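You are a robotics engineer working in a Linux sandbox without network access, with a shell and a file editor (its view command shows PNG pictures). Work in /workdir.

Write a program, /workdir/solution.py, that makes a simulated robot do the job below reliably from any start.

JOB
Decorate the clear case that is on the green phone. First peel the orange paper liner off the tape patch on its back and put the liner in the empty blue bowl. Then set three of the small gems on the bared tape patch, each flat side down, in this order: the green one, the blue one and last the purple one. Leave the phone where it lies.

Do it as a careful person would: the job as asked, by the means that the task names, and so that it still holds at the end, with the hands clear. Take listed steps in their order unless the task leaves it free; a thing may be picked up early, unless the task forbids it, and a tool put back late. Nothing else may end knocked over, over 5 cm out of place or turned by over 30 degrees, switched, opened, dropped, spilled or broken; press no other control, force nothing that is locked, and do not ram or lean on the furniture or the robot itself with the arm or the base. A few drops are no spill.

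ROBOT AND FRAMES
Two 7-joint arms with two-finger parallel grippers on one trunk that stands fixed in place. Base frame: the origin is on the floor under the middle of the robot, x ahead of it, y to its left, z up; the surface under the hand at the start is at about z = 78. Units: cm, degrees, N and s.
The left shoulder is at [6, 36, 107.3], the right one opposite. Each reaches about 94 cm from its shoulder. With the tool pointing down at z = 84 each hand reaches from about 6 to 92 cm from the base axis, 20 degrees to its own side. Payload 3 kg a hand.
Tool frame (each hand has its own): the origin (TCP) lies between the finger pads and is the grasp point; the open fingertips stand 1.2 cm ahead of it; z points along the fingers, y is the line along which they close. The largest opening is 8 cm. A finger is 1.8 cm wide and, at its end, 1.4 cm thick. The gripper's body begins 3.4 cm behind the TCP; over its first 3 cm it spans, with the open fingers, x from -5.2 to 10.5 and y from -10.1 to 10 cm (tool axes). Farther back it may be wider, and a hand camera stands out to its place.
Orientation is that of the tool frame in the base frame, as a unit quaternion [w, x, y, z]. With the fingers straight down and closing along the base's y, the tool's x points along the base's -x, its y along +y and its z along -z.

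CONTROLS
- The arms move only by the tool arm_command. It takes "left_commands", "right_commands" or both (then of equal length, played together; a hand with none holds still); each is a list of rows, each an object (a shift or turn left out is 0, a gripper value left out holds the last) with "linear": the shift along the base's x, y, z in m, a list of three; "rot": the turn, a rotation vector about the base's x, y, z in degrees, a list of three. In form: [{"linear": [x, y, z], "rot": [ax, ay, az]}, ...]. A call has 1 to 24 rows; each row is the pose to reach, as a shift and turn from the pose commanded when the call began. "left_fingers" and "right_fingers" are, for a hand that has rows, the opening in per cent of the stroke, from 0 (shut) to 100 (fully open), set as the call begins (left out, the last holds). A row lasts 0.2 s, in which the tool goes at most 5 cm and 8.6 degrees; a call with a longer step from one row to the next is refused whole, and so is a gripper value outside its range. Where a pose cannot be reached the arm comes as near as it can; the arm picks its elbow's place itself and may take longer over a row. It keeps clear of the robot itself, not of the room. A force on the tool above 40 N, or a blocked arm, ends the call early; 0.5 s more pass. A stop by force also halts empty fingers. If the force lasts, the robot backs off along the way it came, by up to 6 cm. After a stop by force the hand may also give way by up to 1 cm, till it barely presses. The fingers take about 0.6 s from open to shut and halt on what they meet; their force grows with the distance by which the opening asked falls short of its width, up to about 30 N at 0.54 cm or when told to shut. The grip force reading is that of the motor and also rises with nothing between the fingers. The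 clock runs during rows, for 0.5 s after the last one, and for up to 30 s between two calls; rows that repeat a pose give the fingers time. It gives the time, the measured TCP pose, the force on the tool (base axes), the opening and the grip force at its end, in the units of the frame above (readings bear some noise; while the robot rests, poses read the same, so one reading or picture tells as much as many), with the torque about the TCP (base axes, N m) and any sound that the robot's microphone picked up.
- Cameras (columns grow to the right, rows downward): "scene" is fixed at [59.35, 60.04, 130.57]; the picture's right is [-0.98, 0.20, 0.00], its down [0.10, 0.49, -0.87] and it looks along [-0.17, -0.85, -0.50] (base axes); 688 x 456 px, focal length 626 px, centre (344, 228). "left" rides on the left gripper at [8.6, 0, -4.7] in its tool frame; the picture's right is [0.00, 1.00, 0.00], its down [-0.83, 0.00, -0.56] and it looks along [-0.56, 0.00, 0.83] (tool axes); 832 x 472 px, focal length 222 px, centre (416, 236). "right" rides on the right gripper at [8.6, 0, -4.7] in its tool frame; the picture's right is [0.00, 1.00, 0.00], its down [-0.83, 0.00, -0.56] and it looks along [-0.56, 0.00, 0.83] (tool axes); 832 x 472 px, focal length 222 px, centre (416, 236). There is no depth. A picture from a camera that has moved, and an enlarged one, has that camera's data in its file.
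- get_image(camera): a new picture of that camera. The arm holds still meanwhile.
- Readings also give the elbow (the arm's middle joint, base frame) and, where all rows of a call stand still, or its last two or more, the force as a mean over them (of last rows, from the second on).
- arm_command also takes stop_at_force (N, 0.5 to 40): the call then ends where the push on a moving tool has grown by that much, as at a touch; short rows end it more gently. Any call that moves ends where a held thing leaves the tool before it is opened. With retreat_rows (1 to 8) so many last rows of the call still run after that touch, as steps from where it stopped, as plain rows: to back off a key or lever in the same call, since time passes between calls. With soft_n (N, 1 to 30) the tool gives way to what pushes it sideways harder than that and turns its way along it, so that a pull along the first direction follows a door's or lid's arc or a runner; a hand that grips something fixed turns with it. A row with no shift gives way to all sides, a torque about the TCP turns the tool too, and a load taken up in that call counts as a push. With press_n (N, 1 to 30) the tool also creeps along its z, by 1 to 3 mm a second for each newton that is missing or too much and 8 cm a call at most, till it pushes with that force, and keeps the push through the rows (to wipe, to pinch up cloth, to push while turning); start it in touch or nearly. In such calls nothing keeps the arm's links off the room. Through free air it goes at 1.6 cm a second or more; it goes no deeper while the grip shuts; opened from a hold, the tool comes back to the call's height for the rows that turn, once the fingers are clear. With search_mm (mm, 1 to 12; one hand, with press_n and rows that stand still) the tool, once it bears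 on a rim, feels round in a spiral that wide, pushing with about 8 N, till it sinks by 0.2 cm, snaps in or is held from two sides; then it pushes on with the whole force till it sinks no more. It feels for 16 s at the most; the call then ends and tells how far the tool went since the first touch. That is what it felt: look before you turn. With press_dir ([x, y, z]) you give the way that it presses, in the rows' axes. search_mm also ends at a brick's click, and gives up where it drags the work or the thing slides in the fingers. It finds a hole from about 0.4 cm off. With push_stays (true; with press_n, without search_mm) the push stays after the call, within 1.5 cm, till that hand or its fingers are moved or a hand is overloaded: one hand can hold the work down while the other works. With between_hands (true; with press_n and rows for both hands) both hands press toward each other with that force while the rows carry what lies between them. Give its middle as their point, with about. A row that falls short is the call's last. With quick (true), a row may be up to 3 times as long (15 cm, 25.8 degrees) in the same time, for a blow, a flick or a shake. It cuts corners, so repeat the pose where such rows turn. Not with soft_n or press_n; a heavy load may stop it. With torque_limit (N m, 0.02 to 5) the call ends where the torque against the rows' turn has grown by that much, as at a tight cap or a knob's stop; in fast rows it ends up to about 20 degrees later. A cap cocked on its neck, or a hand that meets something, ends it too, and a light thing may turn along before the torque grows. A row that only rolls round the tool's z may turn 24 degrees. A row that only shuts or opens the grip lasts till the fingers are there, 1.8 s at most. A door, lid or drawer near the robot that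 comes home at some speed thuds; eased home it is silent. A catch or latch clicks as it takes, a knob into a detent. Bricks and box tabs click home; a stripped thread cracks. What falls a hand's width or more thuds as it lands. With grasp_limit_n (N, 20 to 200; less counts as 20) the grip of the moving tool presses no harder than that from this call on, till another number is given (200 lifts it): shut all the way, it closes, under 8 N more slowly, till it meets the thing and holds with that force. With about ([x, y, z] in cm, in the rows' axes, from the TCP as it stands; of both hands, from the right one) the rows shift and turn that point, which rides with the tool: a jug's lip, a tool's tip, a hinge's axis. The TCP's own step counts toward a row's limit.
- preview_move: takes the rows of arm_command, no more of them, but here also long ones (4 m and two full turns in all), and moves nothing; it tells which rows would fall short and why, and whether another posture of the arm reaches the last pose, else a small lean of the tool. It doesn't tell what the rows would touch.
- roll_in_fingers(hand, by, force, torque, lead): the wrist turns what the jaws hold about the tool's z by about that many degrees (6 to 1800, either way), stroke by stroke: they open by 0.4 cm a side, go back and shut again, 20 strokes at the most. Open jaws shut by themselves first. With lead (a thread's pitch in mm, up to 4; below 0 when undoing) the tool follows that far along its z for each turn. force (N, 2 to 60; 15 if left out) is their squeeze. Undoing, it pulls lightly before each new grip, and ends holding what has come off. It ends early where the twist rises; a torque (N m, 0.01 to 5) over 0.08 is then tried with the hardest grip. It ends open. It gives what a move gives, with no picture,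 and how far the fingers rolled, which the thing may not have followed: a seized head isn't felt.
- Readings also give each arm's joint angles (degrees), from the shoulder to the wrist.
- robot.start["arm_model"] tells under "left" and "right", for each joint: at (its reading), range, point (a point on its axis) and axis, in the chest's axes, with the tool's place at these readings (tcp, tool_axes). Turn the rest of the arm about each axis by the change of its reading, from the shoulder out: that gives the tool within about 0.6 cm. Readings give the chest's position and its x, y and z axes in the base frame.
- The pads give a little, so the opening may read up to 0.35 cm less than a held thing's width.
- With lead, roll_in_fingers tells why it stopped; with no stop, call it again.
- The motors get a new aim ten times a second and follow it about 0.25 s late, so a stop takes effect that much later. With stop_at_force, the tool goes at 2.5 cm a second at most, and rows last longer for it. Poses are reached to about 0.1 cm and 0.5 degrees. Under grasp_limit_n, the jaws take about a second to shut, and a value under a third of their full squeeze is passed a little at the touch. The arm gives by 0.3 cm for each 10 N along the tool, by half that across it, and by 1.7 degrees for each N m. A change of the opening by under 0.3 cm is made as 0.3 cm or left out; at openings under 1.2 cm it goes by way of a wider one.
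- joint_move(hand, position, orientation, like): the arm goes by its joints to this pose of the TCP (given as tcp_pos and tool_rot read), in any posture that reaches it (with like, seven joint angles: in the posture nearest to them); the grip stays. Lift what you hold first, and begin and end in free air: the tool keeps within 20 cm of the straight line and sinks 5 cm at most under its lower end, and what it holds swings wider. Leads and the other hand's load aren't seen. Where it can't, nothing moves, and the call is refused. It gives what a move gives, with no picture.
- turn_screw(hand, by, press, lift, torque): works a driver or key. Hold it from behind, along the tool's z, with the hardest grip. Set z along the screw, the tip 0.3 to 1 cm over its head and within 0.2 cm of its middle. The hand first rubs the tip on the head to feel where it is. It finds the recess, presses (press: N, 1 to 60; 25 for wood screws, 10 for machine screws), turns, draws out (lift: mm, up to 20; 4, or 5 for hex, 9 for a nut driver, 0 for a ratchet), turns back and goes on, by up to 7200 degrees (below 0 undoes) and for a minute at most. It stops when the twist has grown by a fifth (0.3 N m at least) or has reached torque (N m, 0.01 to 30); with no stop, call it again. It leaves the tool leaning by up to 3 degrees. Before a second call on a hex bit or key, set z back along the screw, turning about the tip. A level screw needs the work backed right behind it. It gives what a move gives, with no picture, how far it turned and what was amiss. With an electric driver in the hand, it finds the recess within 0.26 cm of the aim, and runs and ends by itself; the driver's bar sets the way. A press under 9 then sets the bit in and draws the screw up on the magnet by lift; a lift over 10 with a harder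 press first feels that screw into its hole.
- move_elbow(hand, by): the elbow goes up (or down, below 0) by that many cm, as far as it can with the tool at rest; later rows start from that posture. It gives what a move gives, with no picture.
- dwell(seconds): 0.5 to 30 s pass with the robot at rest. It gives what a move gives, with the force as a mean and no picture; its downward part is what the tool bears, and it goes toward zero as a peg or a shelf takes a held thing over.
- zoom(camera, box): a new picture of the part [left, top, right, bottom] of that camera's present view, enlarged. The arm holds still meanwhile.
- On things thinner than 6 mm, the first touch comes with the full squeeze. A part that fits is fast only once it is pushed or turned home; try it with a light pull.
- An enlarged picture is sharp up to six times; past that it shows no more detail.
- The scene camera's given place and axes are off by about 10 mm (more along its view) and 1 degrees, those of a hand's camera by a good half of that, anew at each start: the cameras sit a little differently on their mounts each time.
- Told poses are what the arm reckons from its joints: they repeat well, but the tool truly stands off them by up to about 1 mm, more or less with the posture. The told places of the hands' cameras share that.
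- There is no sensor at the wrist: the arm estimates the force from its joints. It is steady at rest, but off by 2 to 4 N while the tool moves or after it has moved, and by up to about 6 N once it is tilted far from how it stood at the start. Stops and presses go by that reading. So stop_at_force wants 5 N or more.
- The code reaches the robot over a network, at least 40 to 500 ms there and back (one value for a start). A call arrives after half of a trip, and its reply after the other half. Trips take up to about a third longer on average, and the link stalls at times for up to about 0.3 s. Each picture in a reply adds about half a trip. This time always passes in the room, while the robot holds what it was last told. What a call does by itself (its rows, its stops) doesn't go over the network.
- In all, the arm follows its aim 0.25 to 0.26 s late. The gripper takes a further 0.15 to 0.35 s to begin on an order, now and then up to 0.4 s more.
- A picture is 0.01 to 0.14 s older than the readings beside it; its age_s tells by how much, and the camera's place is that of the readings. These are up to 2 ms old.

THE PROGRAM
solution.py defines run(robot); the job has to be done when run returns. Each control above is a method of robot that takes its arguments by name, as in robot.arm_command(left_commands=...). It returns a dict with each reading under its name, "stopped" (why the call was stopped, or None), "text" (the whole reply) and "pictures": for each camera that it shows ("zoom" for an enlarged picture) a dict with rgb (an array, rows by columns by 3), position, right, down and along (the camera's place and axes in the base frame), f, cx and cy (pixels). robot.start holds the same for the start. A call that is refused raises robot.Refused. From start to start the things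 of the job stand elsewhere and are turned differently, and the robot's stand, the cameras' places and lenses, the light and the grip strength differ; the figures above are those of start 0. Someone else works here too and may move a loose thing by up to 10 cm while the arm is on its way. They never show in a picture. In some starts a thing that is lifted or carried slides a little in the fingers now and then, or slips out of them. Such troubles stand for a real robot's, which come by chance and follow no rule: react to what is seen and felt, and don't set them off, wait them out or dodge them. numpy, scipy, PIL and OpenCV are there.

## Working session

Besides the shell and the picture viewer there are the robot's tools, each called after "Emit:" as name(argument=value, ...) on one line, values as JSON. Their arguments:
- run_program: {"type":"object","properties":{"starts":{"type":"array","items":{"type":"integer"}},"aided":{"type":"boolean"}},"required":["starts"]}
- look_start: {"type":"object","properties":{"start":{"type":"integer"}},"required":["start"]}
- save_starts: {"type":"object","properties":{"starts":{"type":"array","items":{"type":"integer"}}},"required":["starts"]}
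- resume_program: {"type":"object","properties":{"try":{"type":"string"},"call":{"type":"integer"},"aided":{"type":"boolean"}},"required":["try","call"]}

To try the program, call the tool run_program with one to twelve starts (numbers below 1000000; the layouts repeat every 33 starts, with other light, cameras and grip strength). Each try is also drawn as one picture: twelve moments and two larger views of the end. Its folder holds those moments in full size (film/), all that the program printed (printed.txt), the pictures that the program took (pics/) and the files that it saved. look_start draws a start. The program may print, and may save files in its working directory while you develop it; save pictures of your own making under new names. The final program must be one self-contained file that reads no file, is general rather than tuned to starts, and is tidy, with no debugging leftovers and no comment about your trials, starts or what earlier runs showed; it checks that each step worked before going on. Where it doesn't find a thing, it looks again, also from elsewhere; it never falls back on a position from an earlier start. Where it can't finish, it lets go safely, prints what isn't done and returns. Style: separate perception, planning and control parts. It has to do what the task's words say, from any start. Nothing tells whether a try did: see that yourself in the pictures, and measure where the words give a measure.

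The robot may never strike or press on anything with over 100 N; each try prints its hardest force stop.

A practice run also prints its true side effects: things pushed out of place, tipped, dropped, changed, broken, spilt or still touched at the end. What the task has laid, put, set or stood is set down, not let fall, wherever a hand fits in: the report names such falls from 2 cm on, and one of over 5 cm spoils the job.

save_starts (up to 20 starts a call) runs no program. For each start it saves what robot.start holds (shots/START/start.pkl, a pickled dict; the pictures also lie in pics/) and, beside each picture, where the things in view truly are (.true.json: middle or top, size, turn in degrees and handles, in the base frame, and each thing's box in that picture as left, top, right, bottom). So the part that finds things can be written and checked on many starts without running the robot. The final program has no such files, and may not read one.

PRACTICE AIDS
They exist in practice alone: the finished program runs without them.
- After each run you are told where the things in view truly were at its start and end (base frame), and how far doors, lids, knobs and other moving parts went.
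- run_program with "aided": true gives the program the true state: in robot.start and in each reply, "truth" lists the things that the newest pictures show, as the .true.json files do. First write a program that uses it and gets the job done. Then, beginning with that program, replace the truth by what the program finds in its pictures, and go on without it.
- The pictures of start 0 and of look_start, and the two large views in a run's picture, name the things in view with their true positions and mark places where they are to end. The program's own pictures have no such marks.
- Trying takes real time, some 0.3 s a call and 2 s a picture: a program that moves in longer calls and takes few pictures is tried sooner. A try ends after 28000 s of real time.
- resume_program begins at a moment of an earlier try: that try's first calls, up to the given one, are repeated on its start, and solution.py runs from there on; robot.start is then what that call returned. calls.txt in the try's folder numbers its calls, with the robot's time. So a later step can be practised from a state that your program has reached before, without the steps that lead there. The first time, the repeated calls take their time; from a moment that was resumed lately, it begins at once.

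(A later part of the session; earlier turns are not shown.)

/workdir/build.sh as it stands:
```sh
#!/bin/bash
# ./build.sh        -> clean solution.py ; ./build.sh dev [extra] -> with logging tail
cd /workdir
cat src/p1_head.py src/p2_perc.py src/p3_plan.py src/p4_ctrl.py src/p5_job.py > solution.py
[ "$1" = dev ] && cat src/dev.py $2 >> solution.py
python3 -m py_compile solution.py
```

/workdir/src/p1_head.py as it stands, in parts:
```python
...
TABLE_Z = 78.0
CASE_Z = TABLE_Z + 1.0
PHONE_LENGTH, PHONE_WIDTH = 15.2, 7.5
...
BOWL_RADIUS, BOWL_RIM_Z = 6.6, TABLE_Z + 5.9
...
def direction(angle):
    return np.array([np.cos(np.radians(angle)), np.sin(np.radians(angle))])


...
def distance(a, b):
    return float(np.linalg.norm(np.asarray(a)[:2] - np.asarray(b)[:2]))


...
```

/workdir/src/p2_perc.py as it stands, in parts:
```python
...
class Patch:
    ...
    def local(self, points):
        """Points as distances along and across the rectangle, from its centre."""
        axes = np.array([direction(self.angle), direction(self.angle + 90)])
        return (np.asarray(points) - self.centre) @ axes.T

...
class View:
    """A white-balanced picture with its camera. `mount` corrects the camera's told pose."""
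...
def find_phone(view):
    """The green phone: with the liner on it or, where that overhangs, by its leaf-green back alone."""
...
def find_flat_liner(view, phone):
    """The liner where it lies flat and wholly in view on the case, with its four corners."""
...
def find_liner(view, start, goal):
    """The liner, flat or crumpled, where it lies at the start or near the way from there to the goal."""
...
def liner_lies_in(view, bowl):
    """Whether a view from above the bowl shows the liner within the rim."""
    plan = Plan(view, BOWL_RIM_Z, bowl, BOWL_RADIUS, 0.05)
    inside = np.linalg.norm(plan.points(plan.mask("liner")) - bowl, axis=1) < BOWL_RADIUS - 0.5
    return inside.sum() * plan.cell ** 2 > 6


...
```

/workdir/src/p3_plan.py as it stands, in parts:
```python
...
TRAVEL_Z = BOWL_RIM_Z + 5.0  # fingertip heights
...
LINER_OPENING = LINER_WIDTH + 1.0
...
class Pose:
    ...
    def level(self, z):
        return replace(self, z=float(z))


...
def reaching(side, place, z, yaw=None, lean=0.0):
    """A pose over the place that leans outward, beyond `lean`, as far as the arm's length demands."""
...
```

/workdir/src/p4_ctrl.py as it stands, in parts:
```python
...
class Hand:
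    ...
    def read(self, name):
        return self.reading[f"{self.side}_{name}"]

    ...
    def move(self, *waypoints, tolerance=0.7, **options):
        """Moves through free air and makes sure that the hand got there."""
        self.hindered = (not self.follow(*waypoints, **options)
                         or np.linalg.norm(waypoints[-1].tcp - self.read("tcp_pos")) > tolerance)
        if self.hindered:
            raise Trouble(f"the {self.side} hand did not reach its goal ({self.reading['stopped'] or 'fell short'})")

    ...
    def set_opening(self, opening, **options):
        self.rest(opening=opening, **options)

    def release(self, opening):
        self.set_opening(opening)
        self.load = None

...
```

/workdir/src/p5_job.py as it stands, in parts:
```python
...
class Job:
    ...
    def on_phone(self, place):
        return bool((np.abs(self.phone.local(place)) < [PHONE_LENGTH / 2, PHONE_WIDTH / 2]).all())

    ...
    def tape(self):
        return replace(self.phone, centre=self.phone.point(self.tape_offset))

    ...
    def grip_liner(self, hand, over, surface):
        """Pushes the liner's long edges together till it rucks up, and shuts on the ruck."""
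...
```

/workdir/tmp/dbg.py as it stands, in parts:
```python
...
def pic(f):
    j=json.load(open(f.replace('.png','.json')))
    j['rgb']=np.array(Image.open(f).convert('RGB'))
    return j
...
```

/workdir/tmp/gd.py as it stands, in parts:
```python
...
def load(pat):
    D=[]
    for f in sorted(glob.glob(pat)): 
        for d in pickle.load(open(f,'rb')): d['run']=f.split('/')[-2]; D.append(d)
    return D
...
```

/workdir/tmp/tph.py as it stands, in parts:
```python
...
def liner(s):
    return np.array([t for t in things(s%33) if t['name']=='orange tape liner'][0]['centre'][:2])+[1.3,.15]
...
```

```bash
cd /workdir; cat -n src/p5_job.py
```

```text
     1	# ---------------------------------------------------------------------------------------------
     2	# The job
     3	# ---------------------------------------------------------------------------------------------
     4	
     5	ATTEMPTS = 10
     6	
     7	
     8	class Job:
     9	    """The steps of the job, with what the hands' cameras have last shown."""
    10	
    11	    def __init__(self, robot):
    12	        self.robot = robot
    13	        self.hands = {side: Hand(robot, side) for side in SHOULDERS}
    14	        self.places = {}       # "bowl" and the gems' colours
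    15	        self.ranges = {}       # from how far each of them was seen
    16	        self.phone = None
    17	        self.tape_offset = 0.0  # of the tape's centre from the phone's, along the phone
    18	        self.liner_in_bowl = False
    19	        self.on_tape = {}
    20	        self.tried_yaws = []
    21	        self.attempt = 0
    22	
    23	    # ----- looking -----
    24	
    25	    def note(self, name, place, view):
    26	        """Keeps the closest sighting of a thing, or a newer one if the thing has moved."""
    27	        seen_from = np.linalg.norm(view.position - [*place, TABLE_Z])
    28	        if (name not in self.places or seen_from < self.ranges[name] + 5
    29	                or distance(place, self.places[name]) > 0.04 * seen_from):
    30	            self.places[name], self.ranges[name] = place, seen_from
    31	
    32	    def look(self, hand):
    33	        view = hand.look()
    34	        bowl = find_bowl(view)
    35	        if bowl is not None:
    36	            self.note("bowl", bowl, view)
    37	        for colour in GEM_ORDER:
    38	            gem = self.see_gem(view, colour)
    39	            if gem is not None:
    40	                self.note(colour, gem, view)
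    41	        return view
    42	
    43	    def on_phone(self, place):
    44	        return bool((np.abs(self.phone.local(place)) < [PHONE_LENGTH / 2, PHONE_WIDTH / 2]).all())
    45	
    46	    def see_gem(self, view, colour):
    47	        """The gem of this colour that is nearest to the camera, on the table or on the case."""
    48	        gems = find_gems(view, colour)
    49	        if self.phone is not None:
    50	            gems = ([gem for gem in find_gems(view, colour, CASE_Z) if self.on_phone(gem)] or gems)
    51	        return min(gems, key=lambda gem: distance(gem, view.position), default=None)
    52	
    53	    def search(self, what, found):
    54	        """Looks from one place after another till `found(view)` gives something."""
    55	        for side, pose in VANTAGE_POINTS:
    56	            hand = self.take_hand(side)
    57	            hand.travel(pose, tolerance=5, opening=None if hand.load else FULL_OPENING)
    58	            result = found(self.look(hand))
    59	            if result is not None:
    60	                return result
    61	        raise Trouble(f"the {what} was not found")
    62	
    63	    def locate(self, name):
    64	        if name not in self.places:
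    65	            self.search(name if name == "bowl" else f"{name} gem", lambda view: self.places.get(name))
    66	        return self.places[name]
    67	
    68	    def view_phone(self, hand, from_side=0):
    69	        """Looks at the phone from above, searching for it if need be, and gives that view."""
    70	        for back, turn in ((1.5, from_side), (6.0, 40), (1.5, 0), (6.0, -40), (1.5, 0)):
    71	            place = self.phone.point(-back)
    72	            self.take_hand(hand.side).travel(
    73	                reaching(hand.side, place, CASE_Z + 13, outward(hand.side, place) + turn), tolerance=3)
    74	            view = self.look(hand)
    75	            phone = find_phone(view)
    76	            if phone is not None:
    77	                self.phone = phone
    78	                if distance(phone.centre, place) < back + 3:
    79	                    return view
    80	            elif back > 1.5:
    81	                self.phone = self.search("phone", find_phone)
    82	        raise Trouble("the phone was not seen from above")
    83	
    84	    def phone_has_stayed(self, view):
    85	        phone = find_phone_end(view, self.phone)
    86	        return (phone is not None and distance(phone.centre, self.phone.centre) < 0.8
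    87	                and abs(phone.angle - self.phone.angle) < 6)
    88	
    89	    @property
    90	    def tape(self):
    91	        return replace(self.phone, centre=self.phone.point(self.tape_offset))
    92	
    93	    def lies_on_tape(self, gem):
    94	        return bool((np.abs(self.tape.local(gem)) < [LINER_LENGTH / 2, LINER_WIDTH / 2]).all())
    95	
    96	    # ----- the hands -----
    97	
    98	    def take_hand(self, side):
    99	        """Gives one hand, after moving the other out of its way."""
   100	        for other in self.hands.values():
   101	            if other.side != side and np.linalg.norm(other.pose.tcp - PARKED[other.side].tcp) > 5:
   102	                other.travel(PARKED[other.side], tolerance=5)
   103	        return self.hands[side]
   104	
   105	    @staticmethod
   106	    def holds(hand, name):
   107	        """Whether the liner, or the gem of that colour, is in the fingers."""
   108	        if name == "liner":
   109	            return hand.feels_liner
   110	        return hand.feels_gem or gem_shows_at(hand.look(), name, hand.pose.place, hand.pose.z)
   111	
   112	    def check_load(self, hand, name):
   113	        had, hand.load = hand.load, name if self.holds(hand, name) else None
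   114	        if not hand.load:
   115	            thing = name if name == "liner" else f"{name} gem"
   116	            raise Trouble(f"the {thing} slipped out of the fingers" if had else f"the fingers missed the {thing}")
   117	
   118	    def let_go(self):
   119	        """Sets down whatever a hand still holds and lifts both hands clear."""
   120	        for hand in self.hands.values():
   121	            if hand.load and self.holds(hand, hand.load):
   122	                hand.follow(hand.pose.level(TABLE_Z - 0.3), step=0.2, stop_at_force=5)
   123	            if hand.asked_opening < GEM_OPENING:
   124	                hand.release(GEM_OPENING)
   125	            if hand.pose.z < TRAVEL_Z:
   126	                hand.follow(hand.pose.level(TRAVEL_Z), step=1.5)
   127	            if hand.hindered:
   128	                hand.reset_posture()
   129	
   130	    def persist(self, step, *arguments):
   131	        """Runs a step till it works; each attempt begins by looking afresh."""
   132	        for self.attempt in range(ATTEMPTS):
   133	            try:
   134	                return step(*arguments)
   135	            except (Trouble, self.robot.Refused) as trouble:
   136	                if self.attempt == ATTEMPTS - 1:
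   137	                    raise
   138	                print(f"Trying again: {trouble}.")
   139	                self.let_go()
   140	
   141	    # ----- getting ready -----
   142	
   143	    def calibrate(self, side):
   144	        """Finds how a hand's camera truly sits, from several views of the liner's corners."""
   145	        hand = self.take_hand(side)
   146	        hand.set_opening(FULL_OPENING)
   147	        self.phone = self.phone or find_phone(hand.look()) or self.search("phone", find_phone)
   148	        self.view_phone(hand)
   149	        place = self.phone.point(-2.5)
   150	        sightings = []
   151	        for turn, height in ((-55, 14), (-55, 6), (0, 6), (55, 6), (55, 14)):
   152	            yaw = outward(side, place) + turn * (1 - 0.2 * (self.attempt % 3))
   153	            hand.move(reaching(side, place, CASE_Z + height + self.attempt % 4, yaw), tolerance=3)
   154	            view = hand.look()
   155	            found = find_flat_liner(view, self.phone)
   156	            if found is not None:
   157	                sightings.append((view, view.to_pixels(found[1], CASE_Z)))
   158	        if len(sightings) < 4:
   159	            raise Trouble("the liner was not seen from enough sides")
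   160	        mount, error = fit_mount(sightings, CASE_Z)
   161	        if error > 1.5:
   162	            raise Trouble("the views of the liner do not agree")
   163	        hand.mount = mount
   164	        self.places.clear()
   165	        found = find_flat_liner(self.view_phone(hand), self.phone)
   166	        if found is None:
   167	            raise Trouble("the liner was not seen on the phone")
   168	        self.tape_offset = float(self.phone.local(found[0].centre)[0])
   169	
   170	    # ----- the liner -----
   171	
   172	    def grip_liner(self, hand, over, surface):
   173	        """Pushes the liner's long edges together till it rucks up, and shuts on the ruck."""
   174	        contact = hand.touch_down(over, surface)
   175	        hand.close_gently(LINER_OPENING, LINER_WIDTH - 1.6)
   176	        lifted = contact.level(contact.z + 0.3)
   177	        grip = lifted.at(lifted.place + 0.8 * direction(lifted.yaw))
   178	        hand.rise(lifted)
   179	        hand.follow(grip.level(hand.pose.z), step=0.3)
   180	        hand.shut()
   181	        self.check_load(hand, "liner")
   182	        return grip
   183	
   184	    def keep_phone_in_place(self, hand, grip):
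   185	        """Takes back, by the liner, what the pinch has shifted the phone sideways, while it follows."""
   186	        across, most = direction(self.phone.angle + 90), LINER_WIDTH / 2
   187	        for _ in range(3):
   188	            phone = find_phone_end(hand.look(), self.phone)
   189	            if phone is None:
   190	                break
   191	            shift = (phone.point(-PHONE_LENGTH / 4) - self.phone.point(-PHONE_LENGTH / 4)) @ across
   192	            if not 0.2 < abs(shift) < most:
   193	                break
   194	            grip, most = grip.at(grip.place - shift * across), 0.8 * abs(shift)
   195	            hand.follow(grip, step=0.2, stop_at_force=12)
   196	        return grip
   197	
   198	    def peel_liner(self, hand):
   199	        inset = (1.5, 2.3, 3.2)[self.attempt % 3] - LINER_LENGTH / 2
   200	        over = reaching(hand.side, self.tape.point(inset), CASE_Z + SIGHTING_HEIGHT, self.tape.angle)
   201	        hand.travel(over, opening=LINER_OPENING)
   202	        view = self.look(hand)
   203	        if not self.phone_has_stayed(view):
   204	            raise Trouble("the phone has moved")
   205	        found = find_flat_liner(view, self.phone)
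   206	        liner = self.tape if found is None else found[0]
   207	        over = reaching(hand.side, liner.point(inset), CASE_Z + 2, liner.angle)
   208	        hand.move(over)
   209	        grip = self.keep_phone_in_place(hand, self.grip_liner(hand, over, CASE_Z))
   210	        hand.move(*peel_path(hand.side, grip), step=0.4, tolerance=3)
   211	
   212	    def pick_up_liner(self, hand, expected):
   213	        """Takes the liner where it has come to lie loose, by the part that is farther from the phone."""
   214	        hand.travel(reaching(hand.side, expected, TABLE_Z + 12), opening=LINER_OPENING, tolerance=3)
   215	        liner = find_liner(self.look(hand), expected, expected)
   216	        if liner is None:
   217	            raise Trouble("the loose liner was not seen from above")
   218	        liner = liner.turned_like(heading(liner.centre - self.phone.centre))
   219	        place = liner.point((0.25, 0.1, 0.35)[self.attempt % 3] * liner.length)
   220	        yaw = nearest_turn(liner.angle, outward(hand.side, place), 180)
   221	        over = reaching(hand.side, place, TRAVEL_Z, yaw)
   222	        hand.move(over, over.level(CASE_Z + 3))
   223	        grip = self.grip_liner(hand, over, TABLE_Z)
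   224	        hand.move(grip.level(TRAVEL_Z + 2), step=1.0, tolerance=3)
   225	
   226	    def view_bowl(self, hand):
   227	        """Looks into the bowl from above, searching for it if need be; gives the view and its centre."""
   228	        for _ in range(4):
   229	            expected = self.locate("bowl")
   230	            yaw = outward(hand.side, expected)
   231	            over = reaching(hand.side, expected + 2.0 * direction(yaw), BOWL_RIM_Z + 11, yaw)
   232	            self.take_hand(hand.side).travel(over, step=3, tolerance=3)
   233	            view = self.look(hand)
   234	            bowl = find_bowl(view)
   235	            if bowl is None:
   236	                del self.places["bowl"]
   237	            elif distance(bowl, expected) < 3:
   238	                return view, bowl
   239	        raise Trouble("the bowl was not seen from above")
   240	
   241	    def lay_liner_in_bowl(self, hand):
   242	        """The liner stands out ahead of the fingers, so they go in behind the bowl's centre."""
   243	        _, bowl = self.view_bowl(hand)
   244	        self.check_load(hand, "liner")
   245	        yaw = outward(hand.side, bowl)
   246	        inside = reaching(hand.side, bowl - 2.5 * direction(yaw), BOWL_RIM_Z - 3.5, yaw)
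   247	        hand.move(inside.level(TRAVEL_Z))
   248	        hand.follow(inside, step=0.5, stop_at_force=6)
   249	        hand.release(1.6)
   250	        hand.set_opening(3.2)
   251	        hand.move(inside.level(TRAVEL_Z), step=1.0)
   252	
   253	    def liner_is_in_bowl(self, hand):
   254	        """Looks into the bowl and, if the liner is there, at how the bared phone lies."""
   255	        self.liner_in_bowl = liner_lies_in(*self.view_bowl(hand))
   256	        if self.liner_in_bowl:
   257	            self.view_phone(hand)
   258	        return self.liner_in_bowl
   259	
   260	    def remove_liner(self):
   261	        bowl = self.locate("bowl")
   262	        hand = self.take_hand(choose_side(self.tape.point(-3), self.tape.point(3), bowl))
   263	        if self.attempt and self.liner_is_in_bowl(hand):
   264	            return
   265	        liner = (find_liner(self.view_phone(hand), self.tape.centre, bowl)
   266	                 or self.search("liner", lambda view: find_liner(view, self.tape.centre, bowl)))
   267	        if distance(liner.centre, self.tape.centre) < 3:
   268	            self.peel_liner(self.take_hand(hand.side))
   269	        else:
   270	            hand = self.take_hand(choose_side(liner.centre, bowl))
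   271	            self.pick_up_liner(hand, liner.centre)
   272	        self.check_load(hand, "liner")
   273	        self.lay_liner_in_bowl(hand)
   274	        if not self.liner_is_in_bowl(hand):
   275	            raise Trouble("the liner is not in the bowl")
   276	
   277	    # ----- the gems -----
   278	
   279	    def sight_gem(self, hand, colour):
   280	        """Looks at the gem under the hand; gives the view and the gem's place."""
   281	        view = self.look(hand)
   282	        gem = self.see_gem(view, colour)
   283	        if gem is None:
   284	            del self.places[colour]
   285	            raise Trouble(f"the {colour} gem is not where it was seen")
   286	        self.places[colour] = gem
   287	        return view, gem
   288	
   289	    def approach_gem(self, hand, colour):
   290	        """Brings the opened fingers over the gem; gives the pose for taking it, and if it is upset."""
   291	        expected = self.places[colour]
   292	        yaw = outward(hand.side, expected) + (0, 30, -30)[self.attempt % 3]
   293	        hand.travel(reaching(hand.side, expected, TABLE_Z + 13, yaw), opening=GEM_OPENING, tolerance=4)
   294	        view, gem = self.sight_gem(hand, colour)
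   295	        if distance(gem, hand.pose.place) > 5:
   296	            raise Trouble(f"the {colour} gem has moved")
   297	        surface = CASE_Z if self.on_phone(gem) else TABLE_Z
   298	        clutter = find_clutter(view, gem, surface)
   299	        grips = gem_grips(hand.side, gem, surface, self.places["bowl"], clutter, self.tried_yaws)
   300	        grip = next((g for g in grips[:25] if hand.can_reach(g.level(TRAVEL_Z), g)), None)
   301	        if grip is None:
   302	            raise Trouble(f"the {colour} gem cannot be reached")
   303	        self.tried_yaws.append(grip.yaw)
   304	        hand.move(grip.level(TRAVEL_Z), grip.level(surface + SIGHTING_HEIGHT))
   305	        view, place = self.sight_gem(hand, colour)
   306	        if distance(place, gem) > 1:
   307	            raise Trouble(f"the {colour} gem has moved")
   308	        return around_gem(grip, place), gem_is_upset(view, colour, place, surface)
   309	
   310	    def centre_gem(self, hand, grip):
   311	        """Nudges the gem to the middle between the fingers; gives the pose in which they touch down.
   312	
   313	        What the fingers meet early is an obstacle, unless it is there from every side: then the gem lies on it.
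   314	        """
   315	        hand.move(grip.level(grip.z + 2))
   316	        contact = hand.touch_down(grip, grip.z)
   317	        if contact.z > grip.z + 0.33 + np.sin(np.radians(abs(grip.lean))) and len(self.tried_yaws) < 3:
   318	            raise Trouble("the fingers came down on something beside the gem")
   319	        for opening in (GEM_WIDTH + 0.8, GEM_WIDTH + 0.45, GEM_WIDTH + 0.1, GEM_WIDTH + 0.5):
   320	            hand.set_opening(opening)
   321	        return contact
   322	
   323	    def take_gem(self, hand, colour, grip):
   324	        """Pushes the springy fingers down over the gem's rim and lifts it."""
   325	        contact = self.centre_gem(hand, grip)
   326	        hand.rise(contact.level(contact.z + 0.65))
   327	        hand.spring_fingers(GEM_WIDTH - 0.13)
   328	        hand.move(contact.level(contact.z + 0.4), step=0.1)
   329	        hand.follow(contact.level(contact.z - 0.25), step=0.04)
   330	        hand.rest(rows=2)
   331	        hand.move(contact.level(max(CARRY_Z, contact.z + 1.4)), step=0.3)
   332	        self.check_load(hand, colour)
   333	        if gem_is_upset(hand.look(), colour, hand.pose.place, hand.pose.z, held=True):
   334	            raise Trouble(f"the {colour} gem has turned over in the fingers")
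   335	
   336	    def turn_gem_over(self, hand, grip):
   337	        """Stands an upturned gem on edge by pressing on its rim, pinches its faces and tips it over."""
   338	        contact = self.centre_gem(hand, grip)
   339	        tipped = tipping_pose(contact, self.places["bowl"])
   340	        raised_finger = direction(contact.yaw + np.copysign(90, -tipped.roll))
   341	        hand.rise(contact.level(contact.z + 0.7))
   342	        hand.set_opening(GEM_WIDTH)
   343	        for overlap in np.arange(0.23, 0.05, -0.025):
   344	            over = contact.at(contact.place + overlap * raised_finger)
   345	            hand.rise(over.level(contact.z + 0.7))
   346	            hand.follow(over.level(contact.z + 0.15), step=0.04)
   347	            if hand.pose.z < contact.z + 0.3:
   348	                hand.shut()
   349	                break
   350	        if 0.3 < hand.read("finger_gap") < 1.0:
   351	            hand.follow(contact.level(tipped.z), tipped, step=0.5, stop_at_force=8)
   352	        hand.release(GEM_OPENING)
   353	
   354	    def carry_gem(self, hand, colour, lean):
   355	        """Carries the gem low over the table to its place above the tape; gives that pose."""
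   356	        here = hand.pose
   357	        entry = reaching(hand.side, self.tape.point(-GEM_SPACING), CARRY_Z, self.tape.angle, lean)
   358	        detour = [here.at(place) for place in way_round(here.place, entry.place, self.places["bowl"])]
   359	        hand.move(*detour, entry, step=2.0)
   360	        self.check_load(hand, colour)
   361	        if not self.phone_has_stayed(hand.look()):
   362	            self.view_phone(hand)
   363	        slot = free_slot(self.tape, self.on_tape.values())
   364	        gripped = around_gem(replace(entry, yaw=self.tape.angle, lean=lean), slot)
   365	        over = reaching(hand.side, gripped.place, CARRY_Z, gripped.yaw, lean)
   366	        hand.move(over, step=2.0)
   367	        self.check_load(hand, colour)
   368	        return over
   369	
   370	    def gem_is_set(self, hand, colour):
   371	        """Notes where gems lie on the tape, from more sides if one that should be there does not show."""
   372	        expected, self.on_tape = {colour, *self.on_tape}, {}
   373	        for from_side in (0, 35, -35):
   374	            view = self.view_phone(hand, from_side)
   375	            for name in GEM_ORDER:
   376	                gem = self.see_gem(view, name)
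   377	                if gem is not None and self.lies_on_tape(gem):
   378	                    self.on_tape[name] = gem
   379	            if expected <= self.on_tape.keys():
   380	                break
   381	        return colour in self.on_tape
   382	
   383	    def set_gem(self, colour):
   384	        self.locate("bowl")
   385	        gem = self.locate(colour)
   386	        hand = self.take_hand(choose_side(gem, free_slot(self.tape, self.on_tape.values())))
   387	        grip, upset = self.approach_gem(hand, colour)
   388	        if upset:
   389	            self.turn_gem_over(hand, grip)
   390	            raise Trouble(f"the {colour} gem was not lying flat side down")
   391	        if not self.lies_on_tape(self.places[colour]):
   392	            self.take_gem(hand, colour, grip)
   393	            contact = hand.touch_down(self.carry_gem(hand, colour, grip.lean), CASE_Z)
   394	            hand.release(GEM_WIDTH + 0.5)
   395	            hand.move(contact.level(contact.z + 1.0), step=0.1)
   396	        if not self.gem_is_set(hand, colour):
   397	            raise Trouble(f"the {colour} gem is not on the tape")
   398	        self.tried_yaws.clear()
   399	
   400	    # ----- all of it -----
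   401	
   402	    def steps_left(self):
   403	        """What is still to do, in order: (words, step, arguments)."""
   404	        steps = [] if self.liner_in_bowl else [("put the liner in the bowl", self.remove_liner, ())]
   405	        return steps + [(f"set the {colour} gem on the tape", self.set_gem, (colour,))
   406	                        for colour in GEM_ORDER if colour not in self.on_tape]
   407	
   408	    def run(self):
   409	        try:
   410	            for side in self.hands:
   411	                self.persist(self.calibrate, side)
   412	            for _ in range(ATTEMPTS):
   413	                for _, step, arguments in self.steps_left()[:1]:
   414	                    self.persist(step, *arguments)
   415	        except Exception as trouble:
   416	            print(f"Gave up: {trouble}.")
   417	            self.let_go()
   418	        for hand in self.hands.values():
   419	            here = hand.pose
   420	            hand.follow(here.level(max(here.z, TRAVEL_Z)), PARKED[hand.side])
   421	        left = [words for words, _, _ in self.steps_left()]
   422	        print(f"Not done: {'; '.join(left)}." if left else "The liner is in the bowl and the gems are on the tape.")
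   423	
   424	
   425	def run(robot):
   426	    Job(robot).run()
```

```bash
cd /workdir; cat src/dev.py; cat tmp/e_inj.py; cat tmp/sum.sh; ls; ls runs 2>/dev/null | tail -5
```

```text
# ---- dev only ----
import pickle as _pk, traceback as _tb
_log = open('log.txt', 'w')
def LOG(*a): print(*a, file=_log, flush=True)
_truth = {'t': []}
def T(name): return [t for t in _truth['t'] if t['name'] == name]
def _look(self):
    r = self.robot.get_image(camera=self.side)
    _truth['t'] = r.get('truth', [])
    return View(r["pictures"][self.side], self.mount)
Hand.look = _look
_cmd = Hand.command
def _command(self, rows, opening=None, **o):
    ok = _cmd(self, rows, opening, **o)
    p = self.pose
    extra = [l[:200] for l in self.reading['text'].split('\n') if not l.startswith(('clock','left_','right_','chest','left joints','right joints','stops so far'))]
    LOG(f"  {self.reading['clock']} {self.side[0]} n{len(rows)} {'' if opening is None else 'op%.2f' % opening} {o or ''} -> {p.x:.2f},{p.y:.2f},{p.z:.2f} y{p.yaw:.0f} l{p.lean:.1f} gap {self.read('finger_gap')} gf {self.read('grasp_force')} F {self.read('wrist_force')}", (self.reading['stopped'] or '')[20:90], extra if not self.reading['stopped'] and extra else '')
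    return ok
Hand.command = _command
_fm = fit_mount
def fit_mount(s, z):
    m, e = _fm(s, z); LOG('MOUNT', len(s), m.round(2), round(e, 2)); return m, e
_fpe = find_phone_end
def find_phone_end(v, ph):
    r = _fpe(v, ph); LOG('END', None if r is None else (r.centre.round(2), round(r.angle, 1)), 'was', ph.centre.round(2), round(ph.angle, 1), [(t['centre'], t['yaw']) for t in T('phone')]); return r
_gsa = gem_shows_at
def gem_shows_at(v, c, p, z):
    r = _gsa(v, c, p, z); LOG('SHOWS', r, round(Plan(v, z + 0.25, p, 0.8, 0.04).mask(c).mean(), 2), [t['centre'] for t in T('flat-back gem') if distance(t['centre'], p) < 6]); return r
def _wrap(name, after=None):
    f = getattr(Job, name)
    def g(self, *a):
        LOG('>', name, [getattr(x, 'side', x) if not isinstance(x, Patch) else 'patch' for x in a])
        try: r = f(self, *a)
        except Trouble as e:
            LOG('TROUBLE in', name, e); raise
        if after: after(self, a, r)
        return r
    setattr(Job, name, g)
def _gem(self, a, r):
    g = r[1]; G = T('flat-back gem')
    if G:
        t = min(G, key=lambda t: distance(t['centre'], g)); e = g - t['centre'][:2]; y = a[0].pose.yaw
        LOG('GEM', a[1], g.round(2), 'err fwd/side', round(e @ direction(y), 2), round(e @ direction(y + 90), 2), 'tilt', t['tilt'])
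def _ph(self, a, r):
    for t in T('phone'): LOG('PHONE', t['centre'], t['yaw'], 'seen', self.phone.centre.round(2), round(self.phone.angle, 1), round(self.phone.length, 1), round(self.phone.width, 1), 'off', round(self.tape_offset, 2))
def _bw(self, a, r):
    for t in T('soaking bowl'): LOG('BOWL', t['centre'], 'seen', r[1].round(2))
    for t in T('orange tape liner'): LOG('LINER', t['centre'], t['own_corners'])
def _set(self, a, r):
    LOG('SET', r, {k: v.round(1).tolist() for k, v in self.on_tape.items()}, [(t['centre'], t['tilt']) for t in T('flat-back gem') if t['centre'][2] > 78.9])
_wrap('sight_gem', _gem); _wrap('view_phone', _ph); _wrap('view_bowl', _bw); _wrap('gem_is_set', _set)
for _n in ('calibrate', 'peel_liner', 'pick_up_liner', 'grip_liner', 'lay_liner_in_bowl', 'search', 'take_gem', 'carry_gem', 'set_gem', 'remove_liner', 'check_load'): _wrap(_n)


def run(robot):
    rng = np.random.default_rng(int(abs(robot.start['left_tcp_pos'][0]) * 100) + SEED)
    job = Job(robot); done = set()
    def slip(h, what):
        o = h.asked_opening; h.set_opening(o + 1.5); h.set_opening(o)
        if o: h.spring_fingers(1.42)
        print('INJECT', what, np.round(astuple(h.pose)[:3], 1)); LOG('INJECT', what); done.add(what.split()[0])
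    vb = Job.view_bowl
    def view_bowl(self, h):
        if h.load == 'liner' and 'liner' not in done:
            f = rng.choice([0, 0.3, 0.6]); p = h.pose
            h.move(p.at(p.place + f * (self.places['bowl'] - p.place))); slip(h, f'liner {f}')
        return vb(self, h)
    Job.view_bowl = view_bowl
    cg = Job.carry_gem
    def carry_gem(self, h, colour, lean):
        if colour not in done:
            p = h.pose; mode = dict(zip(GEM_ORDER, modes))[colour]
            if mode == 'mid':
                h.move(p.at(p.place + rng.uniform(0.3, 0.8) * (self.tape.point(-3) - p.place))); slip(h, colour + ' mid')
            elif mode == 'edge':
                h.travel(reaching(h.side, self.tape.point(rng.uniform(-3, 3), rng.choice([-1, 1]) * rng.uniform(2, 3)), CARRY_Z, self.tape.angle)); slip(h, colour + ' edge')
            elif mode == 'flip':
                spot = min((np.array([x, y]) for x in (42, 48) for y in ((20, 26) if h.side == 'left' else (-4, -9))), key=lambda p: -distance(p, job.places['bowl']))
                up = reaching(h.side, spot, 89.5); h.travel(up); h.move(replace(up, lean=40, z=87.5)); slip(h, colour + ' flip'); h.move(up)
                h.load = None; raise Trouble('injected')
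        return cg(self, h, colour, lean)
    modes = rng.permutation(MODES)
    Job.carry_gem = carry_gem
    job.run()
SEED, MODES = 0, ["mid", "edge", "flip"]
#!/bin/bash
for d in runs/$1_start*; do echo "== $d"; grep -E "${2:-^(TROUBLE in (set_gem|remove_liner|calibrate)|END|SET False)}" $d/log.txt | sed 's/array//g' | cut -c1-170; grep "^SET" $d/log.txt | tail -1; grep "^PHONE" $d/log.txt | sed -n '1p;$p' | cut -c1-33 | tr '\n' ' '; echo; done
__pycache__
build.sh
pics
runs
shots
solution.py
src
start0
tmp
050_start7
051_start10
051_start14
051_start17
051_start21
```

```bash
cd /workdir; cat runs/051_start21/printed.txt | head -30; grep -nE "^(>|TROUBLE|INJECT|LINER|BOWL)" runs/051_start21/log.txt | cut -c1-200 | sed -n 1,70p; cat tmp/dbg.py
```

```text
INJECT liner 0.0 [73.6  1.2 92.4]
Trying again: the liner slipped out of the fingers.
Trying again: the liner is not in the bowl.
Trying again: the liner was not found.
Trying again: the liner is not in the bowl.
Trying again: the loose liner was not seen from above.
Trying again: the loose liner was not seen from above.
Trying again: the loose liner was not seen from above.
Trying again: the loose liner was not seen from above.
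Trying again: the loose liner was not seen from above.
Gave up: the loose liner was not seen from above.
Not done: put the liner in the bowl; set the green gem on the tape; set the blue gem on the tape; set the purple gem on the tape.
1:> calibrate ['left']
4:> view_phone ['left']
13:> view_phone ['left']
16:> calibrate ['right']
19:> view_phone ['right']
28:> view_phone ['right']
31:> remove_liner []
32:> search ['bowl', <function Job.locate.<locals>.<lambda> at 0x7fe4e2a9f2e0>]
36:> view_phone ['right']
39:> peel_liner ['right']
43:> grip_liner ['right', Pose(x=64.89461121002091, y=-0.4002070110714986, z=81.0, yaw=3.9801695346832275, lean=0.0, roll=0.0), 79.0]
68:> check_load ['right', 'liner']
74:> check_load ['right', 'liner']
75:> lay_liner_in_bowl ['right']
79:INJECT liner 0.0
80:> view_bowl ['right']
82:BOWL [40.1, 0.9, 81.0] seen [40.08  0.83]
83:LINER [80.1, 0.3, 78.8] [[76.1, 2.2, 79.4], [76.6, 1.6, 79.1], [84.0, -3.5, 78.3], [85.0, 1.5, 78.6]]
84:> check_load ['right', 'liner']
85:TROUBLE in check_load the liner slipped out of the fingers
86:TROUBLE in lay_liner_in_bowl the liner slipped out of the fingers
87:TROUBLE in remove_liner the liner slipped out of the fingers
89:> remove_liner []
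90:> view_bowl ['right']
92:BOWL [40.1, 0.9, 81.0] seen [40.06  0.81]
93:LINER [80.1, 0.3, 78.8] [[76.1, 2.2, 79.4], [76.6, 1.6, 79.1], [84.0, -3.5, 78.3], [85.0, 1.5, 78.6]]
94:> view_phone ['right']
97:> pick_up_liner ['right', array([80.51344299, -0.33811665])]
100:> grip_liner ['right', Pose(x=81.09736060910612, y=-0.34770713608833304, z=88.9, yaw=-14.470291137695312, lean=np.float64(15.0), roll=0.0), 78.0]
125:> check_load ['right', 'liner']
127:> check_load ['right', 'liner']
128:> lay_liner_in_bowl ['right']
129:> view_bowl ['right']
131:BOWL [40.1, 0.9, 81.0] seen [40.11  0.82]
132:LINER [40.6, 2.4, 96.1] [[37.3, 1.2, 97.6], [38.6, 0.9, 97.9], [43.4, 2.7, 94.1], [40.7, 4.2, 95.5]]
133:> check_load ['right', 'liner']
139:> view_bowl ['right']
141:BOWL [40.1, 0.9, 81.0] seen [40.08  0.83]
142:LINER [40.1, 3.3, 96.1] [[37.6, 1.6, 98.4], [38.8, 1.6, 98.3], [42.6, 3.7, 93.7], [39.7, 5.1, 95.6]]
143:TROUBLE in remove_liner the liner is not in the bowl
144:> remove_liner []
145:> view_bowl ['right']
147:BOWL [40.1, 0.9, 81.0] seen [40.08  0.83]
148:LINER [40.1, 3.3, 96.1] [[37.6, 1.6, 98.4], [38.8, 1.6, 98.3], [42.6, 3.7, 93.7], [39.7, 5.1, 95.6]]
149:> view_phone ['right']
152:> search ['liner', <function Job.remove_liner.<locals>.<lambda> at 0x7fe4e2a9ea20>]
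167:TROUBLE in search the liner was not found
168:TROUBLE in remove_liner the liner was not found
169:> remove_liner []
170:> view_bowl ['right']
172:BOWL [40.1, 0.9, 81.0] seen [40.08  0.83]
173:LINER [35.6, -19.1, 79.0] [[32.2, -17.6, 78.9], [32.7, -18.4, 78.2], [38.8, -20.0, 78.0], [36.3, -19.4, 80.7]]
174:> view_phone ['right']
177:> search ['liner', <function Job.remove_liner.<locals>.<lambda> at 0x7fe4e2a9ea20>]
186:> pick_up_liner ['left', array([ 37.75961685, -19.13942337])]
189:> grip_liner ['left', Pose(x=33.95961175612918, y=-18.495452807877815, z=88.9, yaw=-22.067901611328125, lean=0.0, roll=0.0), 78.0]
213:> check_load ['left', 'liner']
215:> check_load ['left', 'liner']
216:> lay_liner_in_bowl ['left']
217:> view_bowl ['left']
219:BOWL [40.1, 0.9, 81.0] seen [39.94  0.94]
220:LINER [42.0, -1.1, 95.7] [[39.1, 1.6, 96.3], [39.1, 0.3, 95.6], [43.5, -4.1, 95.2], [43.8, -0.6, 96.7]]
221:> check_load ['left', 'liner']
227:> view_bowl ['left']
229:BOWL [40.1, 0.9, 81.0] seen [40.    0.94]
230:LINER [38.8, 1.1, 79.8] [[36.7, 4.4, 80.4], [36.5, 3.2, 79.5], [39.4, -2.1, 79.1], [40.5, 1.0, 81.1]]
231:TROUBLE in remove_liner the liner is not in the bowl
232:> remove_liner []
234:> view_bowl ['right']
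236:BOWL [40.1, 0.9, 81.0] seen [40.08  0.83]
import sys,json,glob,numpy as np
sys.path.insert(0,'/workdir')
from PIL import Image
import solution as S
def pic(f):
    j=json.load(open(f.replace('.png','.json')))
    j['rgb']=np.array(Image.open(f).convert('RGB'))
    return j
if __name__=='__main__':
    for f in sorted(glob.glob(sys.argv[1]+'/pics/*_[lr]*.png')):
        p=pic(f)
        v=S.View(p); ph=S.find_phone(v)
        print(f[-14:], v.position.round(0), None if ph is None else (ph.centre.round(1), round(ph.angle), round(ph.length,1), round(ph.width,1)))
```

```bash
cd /workdir; grep -h "^PHONE" runs/033_start*/log.txt | awk '{print $NF}' | sort -n | uniq -c | sed -n '1,3p;$p'; python3 - <<'E'
from PIL import Image
im=Image.open('start0/pics/000_scene.png'); print(im.size)
import json,glob
print(glob.glob('shots/21/pics/*'))
j=json.load(open('shots/21/pics/000_scene.true.json'))
for t in (j if isinstance(j,list) else j.get('things',j)):
    if 'bowl' in t['name']: print(t)
E
```

```text
      7 -1.31
      5 -1.3
     10 -1.29
     14 0.0
(688, 456)
['shots/21/pics/000_scene.png', 'shots/21/pics/000_left.json', 'shots/21/pics/000_left.png', 'shots/21/pics/000_scene.json', 'shots/21/pics/000_scene.true.json', 'shots/21/pics/000_right.true.json', 'shots/21/pics/000_right.png', 'shots/21/pics/000_left.true.json', 'shots/21/pics/000_right.json']
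{'name': 'soaking bowl', 'centre': [40.1, 0.9, 81.0], 'size': [13.2, 12.9, 5.9], 'yaw': 96.0, 'tilt': 0, 'foot_top_z': [78.0, 83.9], 'box': [306, 230, 398, 303]}
{'name': 'bead bowl', 'centre': [74.0, 36.0, 80.8], 'size': [12.4, 12.1, 5.6], 'yaw': -90.0, 'tilt': 0, 'foot_top_z': [78.0, 83.6], 'box': [0, 394, 54, 456]}
```

```bash
cd /workdir; python3 - <<'E'
from PIL import Image
im=Image.open('shots/21/pics/000_scene.png').crop((286,210,418,323)); im.resize((im.width*6,im.height*6),Image.LANCZOS).save('tmp/bowl.png')
E
```

```text
(no output)
```

View /workdir/tmp/bowl.png

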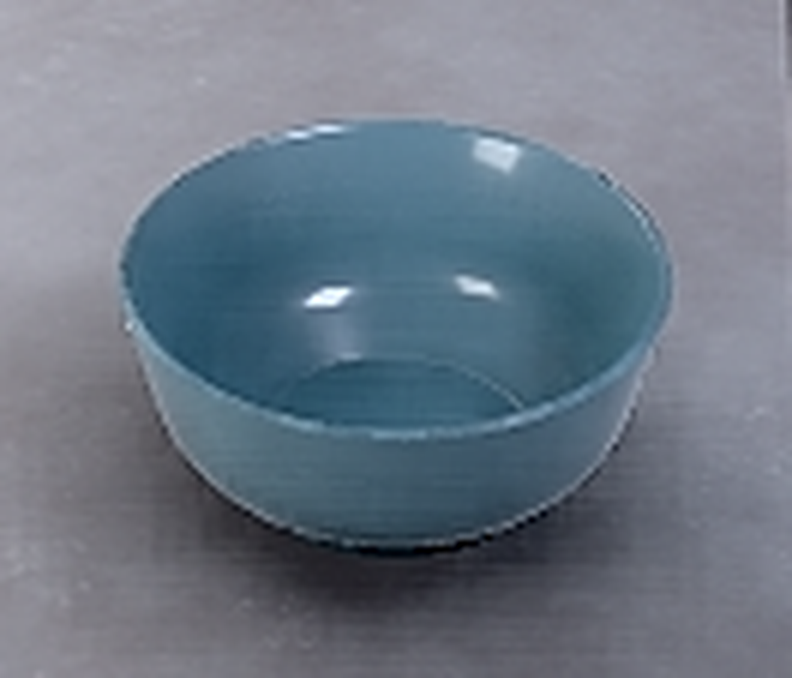

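```bash
cd /workdir; python3 - <<'E'
import re
p='src/p5_job.py'; s=open(p).read()
s=s.replace('''        hand.release(1.6)
        hand.set_opening(3.2)
        hand.move(inside.level(TRAVEL_Z), step=1.0)
''','''        hand.release(1.6)
        hand.set_opening(3.2)
        roomy = reaching(hand.side, bowl - 1.5 * direction(yaw), BOWL_RIM_Z - 1.5, yaw)
        hand.move(roomy, step=0.7)
        hand.set_opening(LINER_OPENING)
        hand.move(roomy.level(TRAVEL_Z), step=1.0)
''')
s=s.replace('''        if distance(liner.centre, self.tape.centre) < 3:
''','''        if self.on_phone(liner.outline, margin=0.4):
''')
s=s.replace('''    def on_phone(self, place):
        return bool((np.abs(self.phone.local(place)) < [PHONE_LENGTH / 2, PHONE_WIDTH / 2]).all())
''','''    def on_phone(self, points, margin=0.0):
        return bool((np.abs(self.phone.local(points)) - margin < [PHONE_LENGTH / 2, PHONE_WIDTH / 2]).all())

    def surface_at(self, place):
        return CASE_Z if self.on_phone(place) else TABLE_Z
''')
s=s.replace('''        grip = self.grip_liner(hand, over, TABLE_Z)
''','''        grip = self.grip_liner(hand, over, self.surface_at(place))
''')
s=s.replace('''        surface = CASE_Z if self.on_phone(gem) else TABLE_Z
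''','''        surface = self.surface_at(gem)
''')
open(p,'w').write(s)
p='src/p2_perc.py'; s=open(p).read()
s=s.replace("return inside.sum() * plan.cell ** 2 > 6","return inside.sum() * plan.cell ** 2 > 2")
open(p,'w').write(s)
E
./build.sh
cat > tmp/onph.py <<'E'
from dbg import *
import glob
# over all stored views from above the phone with the flat liner: margin of the liner outline within the phone
worst=[]
for d in sorted(glob.glob('/workdir/runs/040_start*')+glob.glob('/workdir/runs/033_start*')+glob.glob('/workdir/runs/030_start*')):
    fs=sorted(glob.glob(d+'/pics/*_[lr]*.png'))
    out=[]
    for f in fs[:24]:
        p=pic(f)
        if abs(p['position'][2]-98)>3: continue
        v=S.View(p); ph=S.find_phone(v)
        if ph is None or S.distance(ph.centre,v.position)>15: continue
        if S.find_flat_liner(v,ph) is None: continue
        l=S.find_liner(v,ph.centre,ph.centre)
        if l is None: out.append('none'); continue
        out.append(round(float((np.abs(ph.local(l.outline))-[7.6,3.75]).max()),2))
    print(d[-11:],out)
E
cd tmp; python3 onph.py
```

```text
030_start10 [-0.98, -0.9, -1.04, -0.99, -0.84, -0.96, -0.78, -0.89, -0.99]
030_start11 [-1.06, -1.01, -1.15, -1.07, -1.26, -1.24, -1.13, -1.26, -1.06]
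030_start14 [-1.12, -1.01, -1.24, -1.16, -1.17, -1.19, -1.02, -1.16, -1.18]
030_start27 [-0.77, -0.7, -0.85, -0.78, -0.9, -0.92, -0.84, -0.92, -0.77]
/030_start5 [-0.53, -0.48, -0.64, -0.55, -0.47, -0.63, -0.54, -0.46, -0.63, -0.57, -0.48]
/030_start7 [-1.19, -1.1, -1.29, -1.18, -1.21, -1.19, -1.09, -1.23, -1.21]
/030_start8 [-1.15, -1.01, -1.21, -1.16, -1.14, -1.09, -0.94, -1.16, -1.18]
/030_start9 [-1.07, -0.92, -1.15, -1.09, -1.33, -1.3, -1.18, -1.31, -1.07]
033_start18 [-0.89, -0.76, -0.99, -0.89, -1.25, -1.19, -1.06, -1.19, -1.2]
033_start19 [-1.22, -1.13, -1.37, -1.23, -1.2, -1.16, -1.02, -1.15, -1.25]
033_start20 [-1.09, -1.05, -1.26, -1.12, -1.08, -1.02, -0.9, -1.08, -1.13]
033_start21 [-0.98, -0.91, -1.1, -0.95, -1.07, -1.04, -0.92, -1.08, -1.09]
033_start22 [-1.07, -1.05, -1.24, -1.1, -0.95, -1.06, -0.9, -0.97, -1.1]
033_start23 [-1.05, -0.98, -1.1, -1.05, -1.19, -1.22, -1.04, -1.2, -1.03]
033_start24 [-1.07, -0.95, -1.22, -1.1, -1.05, -1.08, -0.89, -1.06, -1.09]
040_start25 [-1.17, -1.06, -1.24, -1.2, -0.96, -1.07, -0.86, -0.97, -1.17]
040_start26 [-0.94, -0.87, -1.0, -0.96, -0.92, -1.01, -0.79, -0.89, -0.94]
040_start29 [-1.17, -1.04, -1.3, -1.13, -1.27, -1.23, -1.1, -1.28, -1.16]
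040_start30 [-1.16, -1.04, -1.21, -1.16, -0.78, -0.92, -0.59, -0.79, -1.17]
040_start31 [-1.13, -1.03, -1.24, -1.13, -1.19, -1.16, -1.03, -1.18, -1.18]
040_start32 [-1.13, -1.0, -1.19, -1.11, -1.02, -1.08, -0.9, -1.02, -1.01]
040_start61 [-0.7, -0.67, -0.76, -0.69, -1.07, -1.02, -0.94, -1.06, -0.69]
```

```bash
cd /workdir; sed 's/^SEED, MODES = .*/SEED, MODES = 0, ["none", "none", "none"]/' tmp/e_inj.py > tmp/e_inj2.py; ./build.sh dev tmp/e_inj2.py
```

```text
(no output)
```

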